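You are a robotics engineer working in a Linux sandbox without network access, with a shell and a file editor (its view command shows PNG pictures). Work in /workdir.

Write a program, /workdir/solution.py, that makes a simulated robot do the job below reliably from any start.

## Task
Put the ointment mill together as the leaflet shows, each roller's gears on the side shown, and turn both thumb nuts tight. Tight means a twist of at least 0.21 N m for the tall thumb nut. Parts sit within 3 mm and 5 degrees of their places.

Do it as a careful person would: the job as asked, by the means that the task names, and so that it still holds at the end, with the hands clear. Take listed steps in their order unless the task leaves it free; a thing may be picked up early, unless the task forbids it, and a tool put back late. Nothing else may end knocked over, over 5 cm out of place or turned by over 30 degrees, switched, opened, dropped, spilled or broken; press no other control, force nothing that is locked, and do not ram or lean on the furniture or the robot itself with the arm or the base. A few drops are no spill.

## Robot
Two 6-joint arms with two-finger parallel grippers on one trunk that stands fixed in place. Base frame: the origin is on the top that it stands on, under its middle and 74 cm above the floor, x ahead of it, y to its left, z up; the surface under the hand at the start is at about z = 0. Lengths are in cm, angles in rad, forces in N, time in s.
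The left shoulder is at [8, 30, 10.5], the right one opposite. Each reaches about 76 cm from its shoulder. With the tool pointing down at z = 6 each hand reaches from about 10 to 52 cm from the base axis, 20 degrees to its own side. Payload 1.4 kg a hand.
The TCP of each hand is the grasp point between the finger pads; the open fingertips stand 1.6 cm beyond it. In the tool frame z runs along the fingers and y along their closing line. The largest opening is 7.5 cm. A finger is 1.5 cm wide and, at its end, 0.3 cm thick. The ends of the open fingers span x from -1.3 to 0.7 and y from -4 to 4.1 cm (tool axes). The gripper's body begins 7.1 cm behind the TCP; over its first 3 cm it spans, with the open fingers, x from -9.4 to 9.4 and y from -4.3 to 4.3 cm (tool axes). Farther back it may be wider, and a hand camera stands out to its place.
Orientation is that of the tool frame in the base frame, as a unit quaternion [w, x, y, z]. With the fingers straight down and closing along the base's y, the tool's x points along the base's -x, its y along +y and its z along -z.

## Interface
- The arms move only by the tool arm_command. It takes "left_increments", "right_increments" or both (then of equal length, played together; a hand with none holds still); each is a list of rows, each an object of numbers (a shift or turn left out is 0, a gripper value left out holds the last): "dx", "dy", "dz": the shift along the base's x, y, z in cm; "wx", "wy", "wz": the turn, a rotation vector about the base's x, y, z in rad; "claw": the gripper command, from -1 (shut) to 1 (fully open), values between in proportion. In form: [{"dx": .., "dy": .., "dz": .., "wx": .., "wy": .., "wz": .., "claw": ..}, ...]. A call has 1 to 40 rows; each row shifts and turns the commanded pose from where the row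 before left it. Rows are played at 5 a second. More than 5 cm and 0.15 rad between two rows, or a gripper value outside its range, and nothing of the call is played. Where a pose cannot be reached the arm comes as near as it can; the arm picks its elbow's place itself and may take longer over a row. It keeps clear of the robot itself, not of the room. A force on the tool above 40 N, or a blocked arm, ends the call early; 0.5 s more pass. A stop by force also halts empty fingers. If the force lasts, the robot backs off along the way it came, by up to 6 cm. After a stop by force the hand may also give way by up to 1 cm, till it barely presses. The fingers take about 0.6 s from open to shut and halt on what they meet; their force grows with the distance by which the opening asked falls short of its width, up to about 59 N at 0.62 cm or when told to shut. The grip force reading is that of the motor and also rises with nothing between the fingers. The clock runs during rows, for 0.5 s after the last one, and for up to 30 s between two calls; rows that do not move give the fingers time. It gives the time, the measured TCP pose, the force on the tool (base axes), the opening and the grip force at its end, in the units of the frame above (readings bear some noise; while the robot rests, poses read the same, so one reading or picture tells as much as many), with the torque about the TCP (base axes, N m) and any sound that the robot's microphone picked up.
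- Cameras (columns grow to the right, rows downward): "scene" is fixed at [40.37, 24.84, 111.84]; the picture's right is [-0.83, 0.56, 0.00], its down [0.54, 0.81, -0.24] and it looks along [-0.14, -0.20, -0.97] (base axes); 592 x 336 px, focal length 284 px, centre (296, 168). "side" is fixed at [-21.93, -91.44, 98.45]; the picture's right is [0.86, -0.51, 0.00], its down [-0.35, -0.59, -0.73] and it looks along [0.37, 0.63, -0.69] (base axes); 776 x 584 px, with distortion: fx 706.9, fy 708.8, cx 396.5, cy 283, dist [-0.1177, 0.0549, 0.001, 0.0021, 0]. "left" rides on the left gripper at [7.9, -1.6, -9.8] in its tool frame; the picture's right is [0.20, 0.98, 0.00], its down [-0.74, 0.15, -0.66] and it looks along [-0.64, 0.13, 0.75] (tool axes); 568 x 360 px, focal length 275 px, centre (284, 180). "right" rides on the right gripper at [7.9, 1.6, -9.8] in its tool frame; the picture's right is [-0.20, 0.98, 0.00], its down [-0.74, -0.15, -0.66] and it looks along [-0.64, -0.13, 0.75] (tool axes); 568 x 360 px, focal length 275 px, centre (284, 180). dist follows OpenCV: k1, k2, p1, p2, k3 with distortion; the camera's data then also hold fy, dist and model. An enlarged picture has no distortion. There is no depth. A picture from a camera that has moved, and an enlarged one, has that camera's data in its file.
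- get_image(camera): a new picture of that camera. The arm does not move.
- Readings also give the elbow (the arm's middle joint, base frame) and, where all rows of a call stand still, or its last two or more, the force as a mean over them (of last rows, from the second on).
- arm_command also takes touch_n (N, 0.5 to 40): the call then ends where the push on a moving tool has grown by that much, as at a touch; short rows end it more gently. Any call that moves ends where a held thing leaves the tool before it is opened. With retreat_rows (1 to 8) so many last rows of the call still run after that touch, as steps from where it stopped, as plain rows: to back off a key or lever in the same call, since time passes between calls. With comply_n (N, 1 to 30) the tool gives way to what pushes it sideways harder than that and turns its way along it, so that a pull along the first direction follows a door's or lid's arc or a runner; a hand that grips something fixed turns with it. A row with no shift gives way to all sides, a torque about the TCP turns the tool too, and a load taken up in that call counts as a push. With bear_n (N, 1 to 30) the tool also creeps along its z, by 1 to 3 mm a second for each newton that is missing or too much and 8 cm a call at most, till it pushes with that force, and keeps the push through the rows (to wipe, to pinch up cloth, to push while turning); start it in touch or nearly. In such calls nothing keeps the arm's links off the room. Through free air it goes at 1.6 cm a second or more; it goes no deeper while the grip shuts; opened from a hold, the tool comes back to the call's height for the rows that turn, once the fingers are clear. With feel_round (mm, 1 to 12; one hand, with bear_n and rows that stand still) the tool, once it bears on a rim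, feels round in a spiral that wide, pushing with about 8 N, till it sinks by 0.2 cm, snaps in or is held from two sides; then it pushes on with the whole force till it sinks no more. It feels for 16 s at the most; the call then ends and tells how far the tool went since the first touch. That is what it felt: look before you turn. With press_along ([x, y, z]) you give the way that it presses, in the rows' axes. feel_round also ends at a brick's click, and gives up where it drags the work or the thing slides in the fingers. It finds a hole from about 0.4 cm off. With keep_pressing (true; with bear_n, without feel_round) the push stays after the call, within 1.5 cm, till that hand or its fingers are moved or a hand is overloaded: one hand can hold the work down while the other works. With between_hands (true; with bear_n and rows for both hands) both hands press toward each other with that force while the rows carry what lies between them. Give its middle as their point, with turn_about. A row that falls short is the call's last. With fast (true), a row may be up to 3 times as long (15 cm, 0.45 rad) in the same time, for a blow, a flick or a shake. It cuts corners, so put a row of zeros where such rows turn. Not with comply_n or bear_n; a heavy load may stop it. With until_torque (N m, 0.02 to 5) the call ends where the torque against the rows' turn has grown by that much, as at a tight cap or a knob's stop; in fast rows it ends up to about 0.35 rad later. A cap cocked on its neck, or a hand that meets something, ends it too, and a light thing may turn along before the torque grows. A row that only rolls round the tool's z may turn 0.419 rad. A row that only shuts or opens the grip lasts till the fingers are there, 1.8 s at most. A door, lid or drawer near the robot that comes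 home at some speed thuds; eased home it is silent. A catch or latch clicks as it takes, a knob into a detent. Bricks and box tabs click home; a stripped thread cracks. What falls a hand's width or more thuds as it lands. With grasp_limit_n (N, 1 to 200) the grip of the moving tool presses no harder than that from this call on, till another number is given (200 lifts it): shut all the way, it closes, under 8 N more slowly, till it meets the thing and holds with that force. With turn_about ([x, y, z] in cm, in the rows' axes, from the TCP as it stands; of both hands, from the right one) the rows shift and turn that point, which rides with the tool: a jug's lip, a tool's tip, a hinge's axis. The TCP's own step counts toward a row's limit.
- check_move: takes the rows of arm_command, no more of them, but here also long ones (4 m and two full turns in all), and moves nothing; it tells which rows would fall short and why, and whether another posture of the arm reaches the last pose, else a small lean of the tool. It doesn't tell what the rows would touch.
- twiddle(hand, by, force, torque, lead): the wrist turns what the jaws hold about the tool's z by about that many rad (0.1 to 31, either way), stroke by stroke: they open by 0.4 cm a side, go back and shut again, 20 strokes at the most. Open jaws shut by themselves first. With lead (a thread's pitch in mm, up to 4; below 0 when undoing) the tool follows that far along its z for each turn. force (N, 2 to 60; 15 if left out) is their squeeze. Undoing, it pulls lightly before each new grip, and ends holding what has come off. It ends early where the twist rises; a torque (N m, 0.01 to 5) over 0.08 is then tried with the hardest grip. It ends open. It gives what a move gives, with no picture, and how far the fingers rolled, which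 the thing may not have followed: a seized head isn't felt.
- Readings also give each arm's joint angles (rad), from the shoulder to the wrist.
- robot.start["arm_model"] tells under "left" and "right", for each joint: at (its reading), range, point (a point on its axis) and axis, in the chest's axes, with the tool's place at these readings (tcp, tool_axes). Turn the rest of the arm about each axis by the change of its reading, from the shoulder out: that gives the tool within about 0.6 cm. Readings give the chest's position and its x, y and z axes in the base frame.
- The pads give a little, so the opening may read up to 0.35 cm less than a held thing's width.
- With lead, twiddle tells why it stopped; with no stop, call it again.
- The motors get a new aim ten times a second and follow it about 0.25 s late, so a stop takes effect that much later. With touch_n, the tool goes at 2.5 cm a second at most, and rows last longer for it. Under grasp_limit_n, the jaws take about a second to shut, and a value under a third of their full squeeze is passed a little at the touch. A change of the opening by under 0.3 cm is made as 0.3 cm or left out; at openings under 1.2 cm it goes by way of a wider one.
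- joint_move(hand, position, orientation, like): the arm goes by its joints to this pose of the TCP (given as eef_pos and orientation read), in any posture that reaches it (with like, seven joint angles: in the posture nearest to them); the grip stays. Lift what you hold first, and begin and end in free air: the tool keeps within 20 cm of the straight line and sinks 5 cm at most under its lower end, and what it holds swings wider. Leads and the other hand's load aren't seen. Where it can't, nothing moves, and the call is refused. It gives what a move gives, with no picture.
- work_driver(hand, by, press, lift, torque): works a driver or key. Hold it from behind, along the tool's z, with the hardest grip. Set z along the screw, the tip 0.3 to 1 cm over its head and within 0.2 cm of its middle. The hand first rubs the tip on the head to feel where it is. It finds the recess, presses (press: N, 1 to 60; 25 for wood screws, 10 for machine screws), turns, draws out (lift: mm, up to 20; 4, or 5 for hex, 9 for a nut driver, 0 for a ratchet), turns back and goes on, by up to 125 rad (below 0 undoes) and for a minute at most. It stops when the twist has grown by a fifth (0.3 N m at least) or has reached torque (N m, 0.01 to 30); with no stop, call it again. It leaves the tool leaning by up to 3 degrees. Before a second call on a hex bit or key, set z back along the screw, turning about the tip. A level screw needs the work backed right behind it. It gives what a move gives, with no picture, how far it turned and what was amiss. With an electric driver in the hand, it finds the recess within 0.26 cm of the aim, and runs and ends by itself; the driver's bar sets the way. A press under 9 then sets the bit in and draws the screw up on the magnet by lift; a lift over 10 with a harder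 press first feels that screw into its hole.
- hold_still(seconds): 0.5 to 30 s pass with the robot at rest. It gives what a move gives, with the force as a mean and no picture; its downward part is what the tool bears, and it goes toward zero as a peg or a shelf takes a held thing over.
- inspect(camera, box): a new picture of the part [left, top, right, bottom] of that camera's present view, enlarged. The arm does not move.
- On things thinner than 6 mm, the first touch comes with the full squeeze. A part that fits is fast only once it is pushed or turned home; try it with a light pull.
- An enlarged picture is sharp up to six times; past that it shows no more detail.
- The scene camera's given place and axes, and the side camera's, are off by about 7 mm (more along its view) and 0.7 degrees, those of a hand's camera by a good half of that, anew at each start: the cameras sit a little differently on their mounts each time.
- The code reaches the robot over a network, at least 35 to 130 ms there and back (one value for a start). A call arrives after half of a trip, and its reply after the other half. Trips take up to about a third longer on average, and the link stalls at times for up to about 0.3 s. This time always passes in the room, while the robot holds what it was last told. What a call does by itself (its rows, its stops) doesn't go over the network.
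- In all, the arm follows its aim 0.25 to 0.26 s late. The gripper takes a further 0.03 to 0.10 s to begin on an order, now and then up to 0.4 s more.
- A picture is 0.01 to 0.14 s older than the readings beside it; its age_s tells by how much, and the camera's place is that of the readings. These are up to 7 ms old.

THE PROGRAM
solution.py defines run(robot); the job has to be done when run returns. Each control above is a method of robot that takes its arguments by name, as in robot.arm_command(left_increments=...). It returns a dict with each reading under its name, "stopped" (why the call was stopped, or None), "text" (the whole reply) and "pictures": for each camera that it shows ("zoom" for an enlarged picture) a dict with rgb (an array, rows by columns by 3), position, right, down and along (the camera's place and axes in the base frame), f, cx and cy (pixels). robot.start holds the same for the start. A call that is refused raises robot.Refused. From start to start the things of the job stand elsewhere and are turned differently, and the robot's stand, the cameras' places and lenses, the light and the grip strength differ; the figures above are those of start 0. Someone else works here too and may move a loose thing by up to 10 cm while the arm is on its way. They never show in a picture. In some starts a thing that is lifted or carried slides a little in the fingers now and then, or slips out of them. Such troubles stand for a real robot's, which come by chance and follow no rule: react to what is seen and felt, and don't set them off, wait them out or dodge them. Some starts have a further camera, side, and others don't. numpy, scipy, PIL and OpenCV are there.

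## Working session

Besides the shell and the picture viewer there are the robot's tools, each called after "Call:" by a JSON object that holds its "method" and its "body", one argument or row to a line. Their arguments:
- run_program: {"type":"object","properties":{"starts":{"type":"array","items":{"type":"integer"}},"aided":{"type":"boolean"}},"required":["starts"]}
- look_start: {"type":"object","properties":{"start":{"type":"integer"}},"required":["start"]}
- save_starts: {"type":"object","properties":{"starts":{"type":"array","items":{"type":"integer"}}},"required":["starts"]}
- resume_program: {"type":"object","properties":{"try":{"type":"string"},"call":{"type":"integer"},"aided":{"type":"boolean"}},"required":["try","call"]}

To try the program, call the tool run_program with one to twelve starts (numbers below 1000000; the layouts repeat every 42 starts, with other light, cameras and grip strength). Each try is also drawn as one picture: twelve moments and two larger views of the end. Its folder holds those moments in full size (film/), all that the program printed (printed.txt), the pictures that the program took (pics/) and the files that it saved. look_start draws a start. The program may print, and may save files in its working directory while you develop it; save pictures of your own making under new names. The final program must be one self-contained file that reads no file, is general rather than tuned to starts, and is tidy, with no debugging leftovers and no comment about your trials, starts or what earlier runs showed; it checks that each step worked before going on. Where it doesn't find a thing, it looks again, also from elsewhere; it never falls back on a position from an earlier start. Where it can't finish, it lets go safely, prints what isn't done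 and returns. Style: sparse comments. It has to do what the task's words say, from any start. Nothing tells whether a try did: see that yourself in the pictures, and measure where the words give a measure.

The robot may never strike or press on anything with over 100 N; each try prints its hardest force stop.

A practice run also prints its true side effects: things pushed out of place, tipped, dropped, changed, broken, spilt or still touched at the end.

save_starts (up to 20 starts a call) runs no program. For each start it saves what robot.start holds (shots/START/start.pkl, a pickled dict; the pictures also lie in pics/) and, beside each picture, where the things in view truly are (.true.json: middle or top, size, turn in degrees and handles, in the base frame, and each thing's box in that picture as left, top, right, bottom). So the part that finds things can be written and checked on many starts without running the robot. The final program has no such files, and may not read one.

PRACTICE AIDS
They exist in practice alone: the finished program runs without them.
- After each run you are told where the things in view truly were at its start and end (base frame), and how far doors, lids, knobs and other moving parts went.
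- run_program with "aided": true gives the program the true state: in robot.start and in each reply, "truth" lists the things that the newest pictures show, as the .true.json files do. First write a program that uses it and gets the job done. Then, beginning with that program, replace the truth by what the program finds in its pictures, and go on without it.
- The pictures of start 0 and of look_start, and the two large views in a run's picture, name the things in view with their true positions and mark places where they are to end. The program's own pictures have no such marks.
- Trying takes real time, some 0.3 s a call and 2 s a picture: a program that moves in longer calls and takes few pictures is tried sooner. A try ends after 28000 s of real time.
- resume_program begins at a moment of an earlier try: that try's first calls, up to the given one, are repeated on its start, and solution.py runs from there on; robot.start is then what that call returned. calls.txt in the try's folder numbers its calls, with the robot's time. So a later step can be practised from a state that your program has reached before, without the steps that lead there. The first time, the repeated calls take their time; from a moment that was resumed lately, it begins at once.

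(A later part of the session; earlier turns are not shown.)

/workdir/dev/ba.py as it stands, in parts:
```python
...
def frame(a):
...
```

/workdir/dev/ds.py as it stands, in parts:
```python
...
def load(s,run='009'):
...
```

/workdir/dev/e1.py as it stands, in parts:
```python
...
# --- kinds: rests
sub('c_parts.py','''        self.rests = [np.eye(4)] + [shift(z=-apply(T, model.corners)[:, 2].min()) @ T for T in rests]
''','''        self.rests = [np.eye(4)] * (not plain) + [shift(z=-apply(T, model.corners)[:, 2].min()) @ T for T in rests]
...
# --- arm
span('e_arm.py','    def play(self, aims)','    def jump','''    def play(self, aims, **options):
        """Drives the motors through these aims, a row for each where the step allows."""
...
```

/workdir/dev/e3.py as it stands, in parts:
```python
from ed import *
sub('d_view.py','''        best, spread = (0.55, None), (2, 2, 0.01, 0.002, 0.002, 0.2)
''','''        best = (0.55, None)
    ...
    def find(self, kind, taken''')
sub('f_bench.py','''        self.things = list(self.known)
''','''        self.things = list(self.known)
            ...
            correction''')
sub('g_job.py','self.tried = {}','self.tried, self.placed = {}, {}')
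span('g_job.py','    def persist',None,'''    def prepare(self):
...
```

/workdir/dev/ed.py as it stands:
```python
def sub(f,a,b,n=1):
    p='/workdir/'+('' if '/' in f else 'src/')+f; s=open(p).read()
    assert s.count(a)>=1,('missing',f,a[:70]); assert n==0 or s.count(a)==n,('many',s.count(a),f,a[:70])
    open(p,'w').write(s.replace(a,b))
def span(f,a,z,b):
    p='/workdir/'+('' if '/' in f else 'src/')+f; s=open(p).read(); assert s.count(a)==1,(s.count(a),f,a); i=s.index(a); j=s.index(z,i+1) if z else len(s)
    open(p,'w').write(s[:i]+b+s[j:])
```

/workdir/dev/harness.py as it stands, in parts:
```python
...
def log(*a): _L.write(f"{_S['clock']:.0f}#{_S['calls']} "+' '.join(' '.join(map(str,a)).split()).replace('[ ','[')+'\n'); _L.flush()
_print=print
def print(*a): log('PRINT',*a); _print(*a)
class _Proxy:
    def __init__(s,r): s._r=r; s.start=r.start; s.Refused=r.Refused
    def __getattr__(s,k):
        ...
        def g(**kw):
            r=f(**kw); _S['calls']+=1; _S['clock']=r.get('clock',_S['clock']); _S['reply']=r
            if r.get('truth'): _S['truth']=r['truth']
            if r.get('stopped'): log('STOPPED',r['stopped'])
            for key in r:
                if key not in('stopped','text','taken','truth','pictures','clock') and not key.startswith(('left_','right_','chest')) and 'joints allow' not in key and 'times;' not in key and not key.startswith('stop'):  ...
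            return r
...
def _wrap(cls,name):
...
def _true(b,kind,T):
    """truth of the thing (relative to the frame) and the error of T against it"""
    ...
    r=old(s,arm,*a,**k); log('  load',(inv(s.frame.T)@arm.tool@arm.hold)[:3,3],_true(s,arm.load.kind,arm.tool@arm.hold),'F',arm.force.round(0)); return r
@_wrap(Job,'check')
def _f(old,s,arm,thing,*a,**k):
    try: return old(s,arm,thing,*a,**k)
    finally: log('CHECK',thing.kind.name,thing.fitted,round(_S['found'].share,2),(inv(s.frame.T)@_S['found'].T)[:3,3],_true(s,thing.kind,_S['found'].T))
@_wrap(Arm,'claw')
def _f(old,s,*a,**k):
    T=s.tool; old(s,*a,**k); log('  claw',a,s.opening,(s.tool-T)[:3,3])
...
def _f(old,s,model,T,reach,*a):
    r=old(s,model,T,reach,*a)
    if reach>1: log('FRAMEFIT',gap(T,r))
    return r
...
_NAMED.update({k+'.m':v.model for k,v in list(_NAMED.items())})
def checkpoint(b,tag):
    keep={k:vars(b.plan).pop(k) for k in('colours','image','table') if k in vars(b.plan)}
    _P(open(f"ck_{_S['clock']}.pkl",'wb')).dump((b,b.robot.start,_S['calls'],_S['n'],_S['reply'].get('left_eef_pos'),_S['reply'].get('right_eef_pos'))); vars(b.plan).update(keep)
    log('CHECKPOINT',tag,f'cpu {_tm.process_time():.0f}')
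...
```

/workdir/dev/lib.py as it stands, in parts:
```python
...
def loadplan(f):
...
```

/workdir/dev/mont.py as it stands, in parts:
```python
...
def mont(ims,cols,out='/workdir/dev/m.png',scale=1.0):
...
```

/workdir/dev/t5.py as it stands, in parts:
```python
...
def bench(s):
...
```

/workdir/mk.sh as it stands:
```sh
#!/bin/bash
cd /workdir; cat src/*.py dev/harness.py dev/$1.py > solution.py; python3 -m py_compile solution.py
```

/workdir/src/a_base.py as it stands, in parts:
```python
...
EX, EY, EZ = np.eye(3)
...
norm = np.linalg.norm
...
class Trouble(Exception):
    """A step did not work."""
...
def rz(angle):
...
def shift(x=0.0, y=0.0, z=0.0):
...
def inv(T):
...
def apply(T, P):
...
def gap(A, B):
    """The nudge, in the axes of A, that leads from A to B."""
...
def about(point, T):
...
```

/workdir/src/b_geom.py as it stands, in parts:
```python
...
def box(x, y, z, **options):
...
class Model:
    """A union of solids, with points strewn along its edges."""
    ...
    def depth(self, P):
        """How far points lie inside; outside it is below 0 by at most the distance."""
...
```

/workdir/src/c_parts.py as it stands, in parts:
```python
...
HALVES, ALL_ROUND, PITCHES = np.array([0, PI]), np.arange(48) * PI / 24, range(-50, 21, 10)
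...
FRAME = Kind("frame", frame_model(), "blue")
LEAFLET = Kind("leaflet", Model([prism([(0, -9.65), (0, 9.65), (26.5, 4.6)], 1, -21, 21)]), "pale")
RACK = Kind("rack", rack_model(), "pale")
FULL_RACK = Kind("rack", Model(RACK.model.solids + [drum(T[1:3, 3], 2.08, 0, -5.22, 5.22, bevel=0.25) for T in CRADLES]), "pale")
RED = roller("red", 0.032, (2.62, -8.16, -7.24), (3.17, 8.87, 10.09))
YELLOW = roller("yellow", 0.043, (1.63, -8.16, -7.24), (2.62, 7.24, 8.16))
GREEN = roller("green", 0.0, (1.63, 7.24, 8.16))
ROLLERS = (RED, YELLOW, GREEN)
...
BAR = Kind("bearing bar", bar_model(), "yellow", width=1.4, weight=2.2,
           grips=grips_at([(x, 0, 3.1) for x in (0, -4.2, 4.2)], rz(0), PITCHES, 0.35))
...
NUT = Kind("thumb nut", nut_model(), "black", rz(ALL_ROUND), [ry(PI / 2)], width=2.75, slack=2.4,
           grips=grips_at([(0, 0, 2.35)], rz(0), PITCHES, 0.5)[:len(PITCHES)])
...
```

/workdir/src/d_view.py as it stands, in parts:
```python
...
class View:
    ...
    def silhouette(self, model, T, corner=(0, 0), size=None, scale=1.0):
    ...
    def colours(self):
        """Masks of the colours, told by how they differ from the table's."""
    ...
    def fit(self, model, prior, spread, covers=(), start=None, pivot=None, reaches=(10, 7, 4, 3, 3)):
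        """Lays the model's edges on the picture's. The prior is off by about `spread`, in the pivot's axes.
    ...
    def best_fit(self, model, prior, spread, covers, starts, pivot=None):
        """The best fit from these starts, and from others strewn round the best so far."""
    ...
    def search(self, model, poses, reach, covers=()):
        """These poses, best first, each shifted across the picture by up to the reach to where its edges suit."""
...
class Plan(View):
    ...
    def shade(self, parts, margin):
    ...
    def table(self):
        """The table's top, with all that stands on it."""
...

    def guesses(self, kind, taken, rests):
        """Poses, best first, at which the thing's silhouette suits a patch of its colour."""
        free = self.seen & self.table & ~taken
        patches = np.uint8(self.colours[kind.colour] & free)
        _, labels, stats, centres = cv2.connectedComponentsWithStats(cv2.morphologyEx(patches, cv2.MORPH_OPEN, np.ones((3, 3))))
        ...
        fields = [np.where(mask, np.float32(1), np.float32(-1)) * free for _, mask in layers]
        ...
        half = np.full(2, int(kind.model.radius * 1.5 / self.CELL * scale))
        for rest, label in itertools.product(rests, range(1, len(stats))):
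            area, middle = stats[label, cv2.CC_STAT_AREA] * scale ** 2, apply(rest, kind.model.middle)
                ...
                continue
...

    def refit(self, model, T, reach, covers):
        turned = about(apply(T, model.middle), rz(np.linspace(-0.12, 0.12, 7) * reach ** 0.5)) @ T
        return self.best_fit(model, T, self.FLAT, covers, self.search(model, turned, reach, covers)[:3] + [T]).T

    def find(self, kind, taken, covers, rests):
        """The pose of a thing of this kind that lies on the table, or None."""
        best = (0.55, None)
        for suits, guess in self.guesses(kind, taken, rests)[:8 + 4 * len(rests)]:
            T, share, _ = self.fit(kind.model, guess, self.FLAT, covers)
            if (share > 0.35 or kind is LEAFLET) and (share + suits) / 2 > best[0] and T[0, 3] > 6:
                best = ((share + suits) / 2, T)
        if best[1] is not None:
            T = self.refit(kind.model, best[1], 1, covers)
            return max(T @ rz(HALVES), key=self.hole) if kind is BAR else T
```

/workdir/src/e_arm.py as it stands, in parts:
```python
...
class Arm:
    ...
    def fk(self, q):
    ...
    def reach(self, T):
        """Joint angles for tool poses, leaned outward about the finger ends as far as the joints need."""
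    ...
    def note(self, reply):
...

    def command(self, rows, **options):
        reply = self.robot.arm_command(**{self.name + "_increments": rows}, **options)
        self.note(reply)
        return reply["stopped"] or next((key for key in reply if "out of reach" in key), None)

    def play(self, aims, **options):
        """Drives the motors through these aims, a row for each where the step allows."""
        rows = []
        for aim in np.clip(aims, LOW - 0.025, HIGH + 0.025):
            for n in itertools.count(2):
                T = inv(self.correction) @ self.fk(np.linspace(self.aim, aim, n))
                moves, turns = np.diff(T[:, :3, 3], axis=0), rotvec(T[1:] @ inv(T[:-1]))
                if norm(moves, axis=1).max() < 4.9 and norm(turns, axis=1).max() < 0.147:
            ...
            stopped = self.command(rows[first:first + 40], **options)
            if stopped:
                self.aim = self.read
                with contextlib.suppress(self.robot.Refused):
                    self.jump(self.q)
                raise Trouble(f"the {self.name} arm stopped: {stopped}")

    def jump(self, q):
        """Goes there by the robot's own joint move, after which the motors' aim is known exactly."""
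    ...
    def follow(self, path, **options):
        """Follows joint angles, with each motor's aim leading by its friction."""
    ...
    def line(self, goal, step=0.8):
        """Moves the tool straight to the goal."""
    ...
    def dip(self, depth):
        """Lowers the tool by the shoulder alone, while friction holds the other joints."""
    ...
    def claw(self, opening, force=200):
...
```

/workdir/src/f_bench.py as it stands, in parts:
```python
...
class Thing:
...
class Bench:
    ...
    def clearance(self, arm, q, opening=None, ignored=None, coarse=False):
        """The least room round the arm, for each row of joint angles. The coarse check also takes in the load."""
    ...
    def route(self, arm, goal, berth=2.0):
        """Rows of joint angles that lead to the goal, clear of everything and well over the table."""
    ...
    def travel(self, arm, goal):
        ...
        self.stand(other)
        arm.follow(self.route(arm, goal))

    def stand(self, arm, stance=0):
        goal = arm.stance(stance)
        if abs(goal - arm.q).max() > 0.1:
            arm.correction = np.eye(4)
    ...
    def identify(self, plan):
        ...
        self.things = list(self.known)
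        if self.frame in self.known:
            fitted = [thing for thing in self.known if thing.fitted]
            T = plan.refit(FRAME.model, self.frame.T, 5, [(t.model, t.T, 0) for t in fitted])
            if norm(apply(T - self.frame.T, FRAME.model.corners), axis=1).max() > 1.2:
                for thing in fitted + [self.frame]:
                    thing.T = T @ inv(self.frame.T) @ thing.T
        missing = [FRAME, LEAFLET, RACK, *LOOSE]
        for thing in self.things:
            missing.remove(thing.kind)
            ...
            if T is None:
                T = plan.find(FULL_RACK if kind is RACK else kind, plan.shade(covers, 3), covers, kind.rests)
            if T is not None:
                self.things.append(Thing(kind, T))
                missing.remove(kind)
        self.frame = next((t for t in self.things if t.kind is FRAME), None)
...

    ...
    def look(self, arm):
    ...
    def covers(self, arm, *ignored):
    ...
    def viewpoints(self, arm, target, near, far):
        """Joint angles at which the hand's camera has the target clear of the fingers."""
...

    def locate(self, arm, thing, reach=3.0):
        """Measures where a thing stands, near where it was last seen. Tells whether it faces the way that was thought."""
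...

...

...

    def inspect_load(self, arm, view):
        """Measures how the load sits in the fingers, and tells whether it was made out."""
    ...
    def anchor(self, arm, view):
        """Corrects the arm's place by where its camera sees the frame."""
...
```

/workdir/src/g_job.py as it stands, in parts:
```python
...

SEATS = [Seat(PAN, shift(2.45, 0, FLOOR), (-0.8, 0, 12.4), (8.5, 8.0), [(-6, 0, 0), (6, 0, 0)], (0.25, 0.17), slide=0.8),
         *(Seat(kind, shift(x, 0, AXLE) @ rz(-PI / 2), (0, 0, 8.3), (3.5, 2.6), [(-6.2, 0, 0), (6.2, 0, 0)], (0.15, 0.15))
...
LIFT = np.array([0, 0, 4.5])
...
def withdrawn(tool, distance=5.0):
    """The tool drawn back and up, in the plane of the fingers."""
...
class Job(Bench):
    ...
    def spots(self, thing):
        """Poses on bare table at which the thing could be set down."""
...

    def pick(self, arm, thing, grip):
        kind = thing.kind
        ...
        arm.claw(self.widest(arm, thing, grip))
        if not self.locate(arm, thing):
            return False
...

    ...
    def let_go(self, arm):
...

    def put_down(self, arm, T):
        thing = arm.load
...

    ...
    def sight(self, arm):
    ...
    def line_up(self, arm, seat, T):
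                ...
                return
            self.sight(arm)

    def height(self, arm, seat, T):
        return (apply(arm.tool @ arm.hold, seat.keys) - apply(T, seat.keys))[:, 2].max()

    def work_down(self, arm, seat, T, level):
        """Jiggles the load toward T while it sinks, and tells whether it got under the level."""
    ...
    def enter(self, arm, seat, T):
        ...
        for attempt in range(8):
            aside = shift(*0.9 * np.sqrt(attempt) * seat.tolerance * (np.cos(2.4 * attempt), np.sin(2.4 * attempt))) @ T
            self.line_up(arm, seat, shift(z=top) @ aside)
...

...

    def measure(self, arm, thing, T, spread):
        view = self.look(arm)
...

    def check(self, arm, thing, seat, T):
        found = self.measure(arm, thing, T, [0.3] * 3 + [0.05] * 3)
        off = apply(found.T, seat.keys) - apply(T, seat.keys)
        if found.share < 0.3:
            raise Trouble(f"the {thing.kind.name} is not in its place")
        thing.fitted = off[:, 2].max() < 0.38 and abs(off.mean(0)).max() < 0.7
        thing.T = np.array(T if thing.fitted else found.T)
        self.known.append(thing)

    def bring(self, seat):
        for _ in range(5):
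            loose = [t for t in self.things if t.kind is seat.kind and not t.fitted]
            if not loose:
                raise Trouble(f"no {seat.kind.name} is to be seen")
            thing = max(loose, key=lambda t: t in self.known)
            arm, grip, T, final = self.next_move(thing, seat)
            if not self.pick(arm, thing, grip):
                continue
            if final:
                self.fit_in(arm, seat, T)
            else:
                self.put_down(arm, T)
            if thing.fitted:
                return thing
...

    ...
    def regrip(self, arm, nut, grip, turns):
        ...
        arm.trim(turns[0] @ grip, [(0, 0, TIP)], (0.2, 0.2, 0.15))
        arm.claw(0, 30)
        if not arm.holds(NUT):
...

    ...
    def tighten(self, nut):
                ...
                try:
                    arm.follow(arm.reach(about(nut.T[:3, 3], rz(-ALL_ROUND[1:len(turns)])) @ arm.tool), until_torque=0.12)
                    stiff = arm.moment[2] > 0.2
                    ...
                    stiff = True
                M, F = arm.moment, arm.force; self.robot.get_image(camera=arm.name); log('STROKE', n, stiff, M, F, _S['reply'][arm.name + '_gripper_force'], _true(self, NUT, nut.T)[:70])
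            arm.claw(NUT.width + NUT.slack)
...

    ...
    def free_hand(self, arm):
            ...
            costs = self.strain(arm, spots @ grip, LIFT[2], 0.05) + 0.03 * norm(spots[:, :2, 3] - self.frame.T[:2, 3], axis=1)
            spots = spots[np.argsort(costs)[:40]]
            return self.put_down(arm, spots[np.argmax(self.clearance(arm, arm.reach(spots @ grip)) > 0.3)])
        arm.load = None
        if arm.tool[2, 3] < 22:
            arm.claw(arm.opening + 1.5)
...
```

```bash
cd /workdir && cat > dev/t17.py <<'EOF'
exec(open('/workdir/dev/t5.py').read().split("if __name__")[0])
plan=loadplan('/workdir/runs/023_start59/plan064.pkl')
g=plan.guesses(GREEN,plan.seen&False,GREEN.rests); print(len(g))
for s,T in g[:5]: m=plan.fit(GREEN.model,T,plan.FLAT); print(round(s,2),T[:3,3],m.share,m.count)
c=np.s_[250:400,190:330]; ims=[plan.rgb[c][...,::-1]]+[np.dstack([np.uint8(plan.colours[k][c])*255]*3) for k in('green','bare','pale','black')]
sm=cv2.GaussianBlur(plan.rgb.astype(np.float32),(0,0),1.2); L=np.log((sm[276:292:3,228]+6)/(plan.table_colour+6)); print(plan.table_colour,sm[276:292:3,228],L[:,0]-L[:,1],L[:,2]-L[:,1])
mont(ims,5,scale=1.6)
EOF
python3 dev/t17.py; grep "identify v64" runs/023_start59/log.txt | sed 's/.*hopper//'
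```

```text
8
0.59 [69.5  44.22  2.09] 0.4189421661414435 168
0.52 [81.09 50.02  2.09] 0.43159461861864307 54
0.41 [68.73 44.34  2.09] 0.4366875198713385 167
0.33 [71.43 45.51  2.09] 0.5138740318565997 109
0.33 [81.28 49.81  2.09] 0.43980127061090424 54
[117. 132. 107.] [[ 87.67 103.4   81.02]
 [ 54.04  81.01  54.57]
 [ 39.45  74.67  45.04]
 [ 37.22  72.95  44.29]
 [ 31.33  60.75  37.08]
 [ 26.14  49.92  30.33]] [-0.04 -0.26 -0.46 -0.49 -0.47 -0.44] [-0.03 -0.16 -0.26 -0.25 -0.24 -0.23]
[1.7 -0.9]0 bearing bar[1.9 -0.6]0 bearing bar[1.7 -0.5]-0 thumb nut[1.9 0.2]36 thumb nut[2. 0.1]33 other thing@[33. 43.4]38 other thing@[38.4 48.6]0 other thing@[38.7 48.5]0 other thing@[39.2 47.5]0 other thing@[71. -72.7]0 other thing@[71.8 47.8]90
```

View /workdir/dev/m.png

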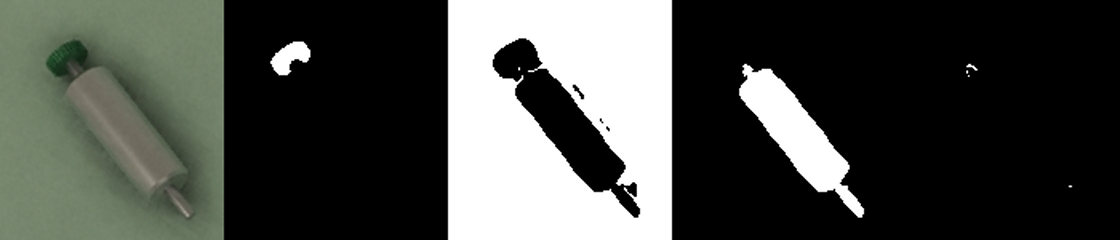

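```bash
cd /workdir && cat > dev/t17.py <<'EOF'
exec(open('/workdir/dev/t5.py').read().split("if __name__")[0])
plan=loadplan('/workdir/runs/023_start59/plan064.pkl')
print(plan.table[283,228],plan.seen[283,228],plan.table.sum()*.13**2)
mont([plan.rgb[...,::-1],np.dstack([np.uint8(m)*255 for m in(plan.table,plan.colours['bare'],plan.colours['pale'])])],2,scale=.5)
EOF
python3 dev/t17.py
```

```text
True True 9998.7836
```

View /workdir/dev/m.png

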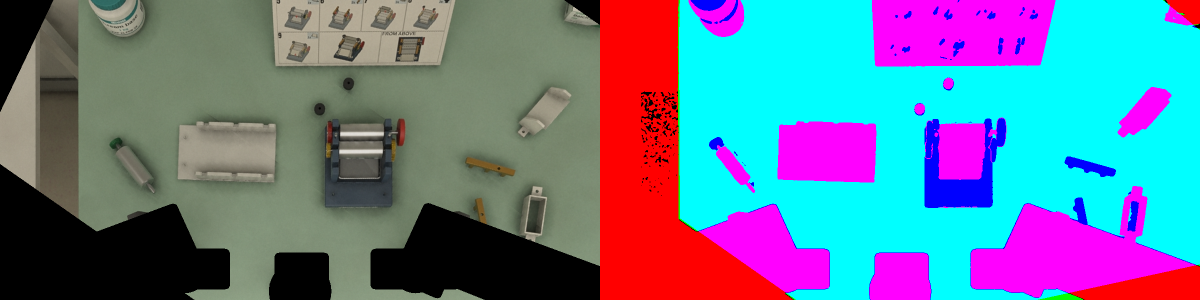

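```bash
cd /workdir && cat > dev/t17.py <<'EOF'
exec(open('/workdir/dev/t5.py').read().split("if __name__")[0])
plan=loadplan('/workdir/runs/023_start59/plan064.pkl')
for s,T in plan.guesses(GREEN,plan.seen&False,GREEN.rests): print(round(s,2),T[:3,3],np.degrees(np.arctan2(T[1,0],T[0,0])).round())
T=shift(32.3,42.3)@rz(.66)@GREEN.rests[0]; m=plan.fit(GREEN.model,T,plan.FLAT); print(m.share,m.T[:3,3]); T=m.T
for sc in (1,.4): print([plan.silhouette(M,T,scale=sc).sum()/sc**2 for M in(GREEN.painted,GREEN.model)])
print(plan.colours['green'][250:400,190:330].sum(),(plan.silhouette(GREEN.painted,T)&plan.colours['green']).sum(),(plan.silhouette(GREEN.model,T)&~plan.colours['bare']).sum())
EOF
python3 dev/t17.py
```

```text
0.59 [69.5  44.22  2.09] 53.0
0.52 [81.09 50.02  2.09] -172.0
0.41 [68.73 44.34  2.09] 45.0
0.33 [71.43 45.51  2.09] -45.0
0.33 [81.28 49.81  2.09] 180.0
0.29 [31.88 42.5   2.09] 38.0
0.0 [41.22 60.21  2.09] 180.0
-0.16 [39.93 54.42  2.09] -105.0
0.6755666222293347 [32.06 42.41  2.09]
[np.float64(428.0), np.float64(3725.0)]
[np.float64(481.2499999999999), np.float64(3931.249999999999)]
305 305 2871
```

```bash
cd /workdir && cat > dev/e4.py <<'EOF'
from ed import *
span('d_view.py','''            if (share > 0.35 or kind is LEAFLET)''','''        if best[1] is not None''','''            merit = (share + suits) / 2 + 0.15 * (kind in ROLLERS and share > 0.55)
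            if merit > best[0] and (kind is LEAFLET or share > 0.35 and 6 < T[0, 3] < 68):
                best = (merit, T)
''')
span('f_bench.py','''        if self.frame in self.known:''','''        missing = [FRAME''','''        fitted = [thing for thing in self.known if thing.fitted]
        for stand in (thing for thing in self.known if thing.kind in (FRAME, RACK)):
            T = plan.refit(stand.model, stand.T, 5, [(t.model, t.T, 0) for t in fitted])
            if norm(apply(T - stand.T, stand.model.corners), axis=1).max() > 1:
                for thing in fitted * (stand is self.frame) + [stand]:
                    thing.T = T @ inv(stand.T) @ thing.T
''')
sub('f_bench.py','''                T = plan.find(FULL_RACK if kind is RACK else kind, plan.shade(covers, 3), covers, kind.rests)
            if T is not None:
                self.things.append(Thing(kind, T))
''','''                taken = plan.shade([cover for cover in covers if (kind, cover[0]) != (NUT, RACK.model)], 3)
                T = plan.find(FULL_RACK if kind is RACK else kind, taken, covers, kind.rests)
            if T is not None:
                on_rack = any(model is RACK.model and model.depth(apply(inv(at) @ T, [0.15 * EZ]))[0] > 0 for model, at, _ in covers)
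                self.things.append(Thing(kind, shift(z=0.45 * on_rack) @ T))
''')
span('e_arm.py','    def command(self','    def play','''    def command(self, rows, **options):
        """Gives the reason if the rows were cut short; the motors' aim is then set anew."""
        reply = self.robot.arm_command(**{self.name + "_increments": rows}, **options)
        self.note(reply)
        stopped = reply["stopped"] or next((key for key in reply if "out of reach" in key), None)
        if stopped:
            self.aim = self.read
            with contextlib.suppress(self.robot.Refused):
                self.jump(self.q)
        return stopped

''')
sub('e_arm.py','''            if stopped:
                self.aim = self.read
                with contextlib.suppress(self.robot.Refused):
                    self.jump(self.q)
                raise''','''            if stopped:
                raise''')
sub('f_bench.py','''        arm.follow(self.route(arm, goal))

    def stand''','''        arm.follow(self.route(arm, goal))
        if abs(arm.q - goal).max() > 0.035:
            arm.jump(goal)

    def stand''')
span('g_job.py','    def check(self','    def bring','''    def check(self, arm, thing, seat, T):
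        """Sees whether the part sits in its place, and in doubt looks again from elsewhere."""
        places = self.viewpoints(arm, apply(T, thing.model.middle), 19, 28)
        places = sorted(places, key=lambda q: -(arm.fk(q) @ arm.mount)[2, 3])[:12:4]
        sightings = []
        for place in [None, *places]:
            if place is not None:
                self.travel(arm, place)
            view = self.look(arm)
            self.anchor(arm, view)
            found = view.best_fit(thing.model, T, [0.3] * 3 + [0.05] * 3, self.covers(arm, thing), [T, thing.T])
            off = apply(found.T - T, seat.keys)
            if found.share > 0.35 and found.count > 25:
                sightings.append(found)
                thing.fitted = off[:, 2].max() < 0.38 and abs(off.mean(0)).max() < 0.6
                if thing.fitted or len(sightings) == 3:
                    break
        if not sightings:
            raise Trouble(f"the {thing.kind.name} is not in its place")
        thing.T = np.array(T if thing.fitted else sightings[-1].T)
        self.known.append(thing)

''')
span('g_job.py','    def measure(self','    def check','')
sub('g_job.py','''            self.sight(arm)
            if self.work_down(arm, seat, aside, through):''','''            self.sight(arm)
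            if through < self.height(arm, seat, T) < top - 0.25:
                arm.dip(self.height(arm, seat, T) - through + 0.5)
                self.sight(arm)
            if self.work_down(arm, seat, aside, through):''')
sub('g_job.py','(8.5, 8.0)','(8.5, 7.5)')
span('g_job.py','    def put_down(self','    # -----','''    def need_room(self, arm, T):
        q = arm.reach(T @ inv(arm.hold))
        if self.clearance(arm, q[None])[0] < -0.4 or norm(gap(arm.fk(q) @ arm.hold, T)[3:]) > 0.1:
            raise Trouble(f"the {arm.load.kind.name} has slid too far in the fingers")

    def put_down(self, arm, T):
        thing = arm.load
        self.travel(arm, arm.reach(shift(*LIFT) @ T @ inv(arm.hold)))
        self.inspect_load(arm, self.look(arm))
        self.need_room(arm, T)
        arm.line(shift(z=-0.3) @ T @ inv(arm.hold), 0.6)
        self.let_go(arm)
        thing.T = T
        self.locate(arm, thing, 1.5)

''')
sub('g_job.py','''            aside = shift(*0.9''','''            self.need_room(arm, T)
            aside = shift(*0.9''')
span('g_job.py','''            spots = spots[np.argsort(costs)[:40]]''','''        arm.load = None
        if arm.tool''','''            spots = spots[np.argsort(costs)[:min(60, np.isfinite(costs).sum())]]
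            room = np.min([self.clearance(arm, arm.reach(withdrawn(spots @ grip, back))) for back in (0, 5)], axis=0)
            return self.put_down(arm, spots[np.argmax(room > min(0.4, room.max() - 0.05))])
''')
sub('g_job.py','def pick(self, arm, thing, grip):','def pick(self, arm, thing, grip, reach):')
sub('g_job.py','if not self.locate(arm, thing):','if not self.locate(arm, thing, reach):')
sub('g_job.py','self.pick(arm, thing, grip):','self.pick(arm, thing, grip, 3 if self.tried[seat].sum() < 3 else 4.5):')
sub('f_bench.py','def locate(self, arm, thing, reach=3.0):','def locate(self, arm, thing, reach):')
sub('g_job.py',"M, F = arm.moment, arm.force; self.robot.get_image(camera=arm.name); log('STROKE', n, stiff, M, F, _S['reply'][arm.name + '_gripper_force'],","self.robot.get_image(camera=arm.name); log('STROKE', n, stiff, arm.moment, arm.force,")
sub('g_job.py','until_torque=0.12','until_torque=0.24')
sub('g_job.py','arm.claw(0, 30)','arm.claw(0, 40)')
span('dev/harness.py',"@_wrap(Job,'check')","@_wrap(Arm,'claw')",'''@_wrap(Job,'check')
def _f(old,s,arm,thing,*a,**k):
    n=_S['n']
    try: return old(s,arm,thing,*a,**k)
    finally: log('CHECK',thing.kind.name,thing.fitted,'looks',_S['n']-n,_true(s,thing.kind,thing.T))
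''')
sub('dev/harness.py'," and 'joints allow' not in key and 'times;' not in key","")
EOF
cd dev && python3 e4.py && cd .. && ./mk.sh x2 && python3 dev/t9.py '023*'
```

```text
44 23_ 1 [] ['frame 0.0 180'] 1 6s
46 23_ 1 [] ['leaflet 1.1 6'] 2 7s
47 23_ 3 [] [] 3 7s
52 23_ 3 [] [] 3 7s
53 23_ 3 [] [] 2 6s
55 23_ 3 [] [] 1 7s
56 23_ 3 [] ['thumb nut 29.0 90'] 2 6s
59 23_ 3 [] ['chute 1.2 0', 'hopper 1.1 0'] 2 6s
```

```bash
cd /workdir && grep identify runs/023_start56/log.txt | head -3 | sed 's/frame\[.*bar[^t]*//' | cut -c1-200; cat > dev/t17.py <<'EOF'
exec(open('/workdir/dev/t5.py').read().split("if __name__")[0])
last={}
for d in sorted(glob.glob('/workdir/runs/*')):
    P=sorted(glob.glob(d+'/plan00[123].pkl'))
    if P: last[int(d.split('start')[1].split('_')[0])]=P[-1]
for s,f in last.items():
    plan=loadplan(f); T=bench(s%42).frame.T; o=[]
    for w in HALVES:
        X=plan.refit(FRAME.model,T@rz(w),3,[]); o.append(round(plan.fit(FRAME.model,X,plan.FLAT,reaches=(3,3)).share,2))
    print(s,*o,end=' | ')
mont([cv2.imread('/workdir/runs/023_start56/v003.jpg')[150:600,200:700],cv2.imread('/workdir/runs/023_start44/v001.jpg')[150:600,200:700]],2)
EOF
python3 dev/t17.py
```

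```text
18#13 identify v1 4s missing [] thumb nut[1.7 -0.2]39 thumb nut[1.8 -0.2]-0 other thing@[73. -53.8]90
35#19 identify v2 4s missing [] thumb nut[1.7 -0.2]39 thumb nut[1.8 -0.2]-0 other thing@[73. -53.8]90
52#24 identify v3 4s missing [] thumb nut[1.7 -0.2]39 thumb nut[1.8 -0.2]-0 other thing@[73. -53.8]90
0 0.84 0.5 | 13 0.75 0.48 | 20 0.71 0.48 | 38 0.72 0.48 | 3 0.81 0.51 | 6 0.74 0.49 | 8 0.7 0.48 | 28 0.71 0.52 | 1 0.72 0.49 | 17 0.81 0.45 | 2 0.81 0.52 | 44 0.82 0.42 | 46 0.79 0.45 | 47 0.79 0.51 | 52 0.76 0.52 | 53 0.69 0.47 | 55 0.75 0.53 | 56 0.76 0.43 | 59 0.64 0.48 | 
```

View /workdir/dev/m.png

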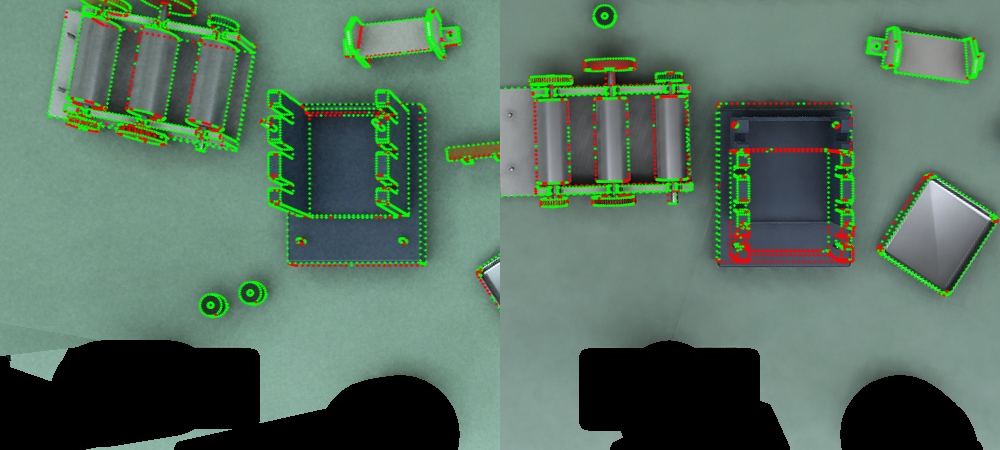

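```bash
cd /workdir && cat > dev/e5.py <<'EOF'
from ed import *
span('d_view.py','    def refit(',None,'''    def refit(self, model, T, reach, covers):
        turned = about(apply(T, model.middle), rz(np.linspace(-0.12, 0.12, 7) * reach ** 0.5)) @ T
        return self.best_fit(model, T, self.FLAT, covers, self.search(model, turned, reach, covers)[:3] + [T])

    def find(self, kind, taken, covers):
        """The pose of a thing of this kind that lies on the table, or None."""
        def merit(entry):
            suits, found = entry
            return suits + found.share + 0.3 * (kind in ROLLERS and found.share > 0.55)

        guesses = [(suits, T) for suits, T in self.guesses(kind, taken) if 6 < T[0, 3] < 68 or kind is LEAFLET]
        rough = sorted(((suits, self.fit(kind.model, T, self.FLAT, covers)) for suits, T in guesses[:12]), key=merit)
        fine = [(suits, self.refit(kind.model, found.T, 1, covers)) for suits, found in rough[-3:] if suits + found.share > 0.75]
        fine = [entry for entry in fine if merit(entry) > 1.1 and (entry[1].share > 0.4 or kind is LEAFLET)]
        if fine:
            T = max(fine, key=merit)[1].T
            return max(T @ rz(HALVES), key=self.hole) if kind is BAR else T


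''')
sub('d_view.py','def guesses(self, kind, taken, rests):','def guesses(self, kind, taken):')
sub('d_view.py','itertools.product(rests, range','itertools.product(kind.rests, range')
sub('f_bench.py','for t in fitted])\n','for t in fitted]).T\n')
span('f_bench.py','                taken = plan.shade([cover','            if T is not None','''                taken = [(RACK_BAY if kind is NUT and t.kind is RACK else t.model, t.T) for t in self.things]
                T = plan.find(FULL_RACK if kind is RACK else kind, plan.shade(taken, 3), covers)
''')
sub('c_parts.py','RED = roller','RACK_BAY = Model([box((-7, 7), (-12.42, 7.28), (0, 4.48))])\nRED = roller')
sub('dev/harness.py',"log('FRAMEFIT',gap(T,r))","log('FRAMEFIT',gap(T,r.T),r.share)")
EOF
cd dev && python3 e5.py && cd .. && ./mk.sh x2 && (python3 dev/t9.py '023*' > /tmp/a.txt & python3 dev/t9.py '01*' '020*' '021*'; wait; cat /tmp/a.txt)
```

```text
0 020 3 [] [] 2 13s
13 21_ 3 [] ['drip pan 0.3 6'] 3 14s
20 14_ 1 [] [] 3 12s
38 21_ 3 [] ['bearing bar 1.0 1'] 2 12s
3 020 1 [] [] 2 13s
6 021 3 [] [] 2 14s
8 020 1 [] ['bearing bar 1.1 0'] 2 12s
28 20_ 1 [] [] 3 12s
1 021 1 [] [] 3 11s
17 21_ 1 [] [] 1 11s
2 021 1 [] [] 4 11s
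44 23_ 1 [] [] 1 12s
46 23_ 1 [] ['leaflet 1.1 6'] 2 12s
47 23_ 3 [] [] 3 13s
52 23_ 3 [] [] 3 12s
53 23_ 3 [] [] 2 13s
55 23_ 3 [] [] 1 14s
56 23_ 3 [] [] 1 11s
59 23_ 3 [] ['chute 1.1 0', 'hopper 1.1 0'] 2 11s
```

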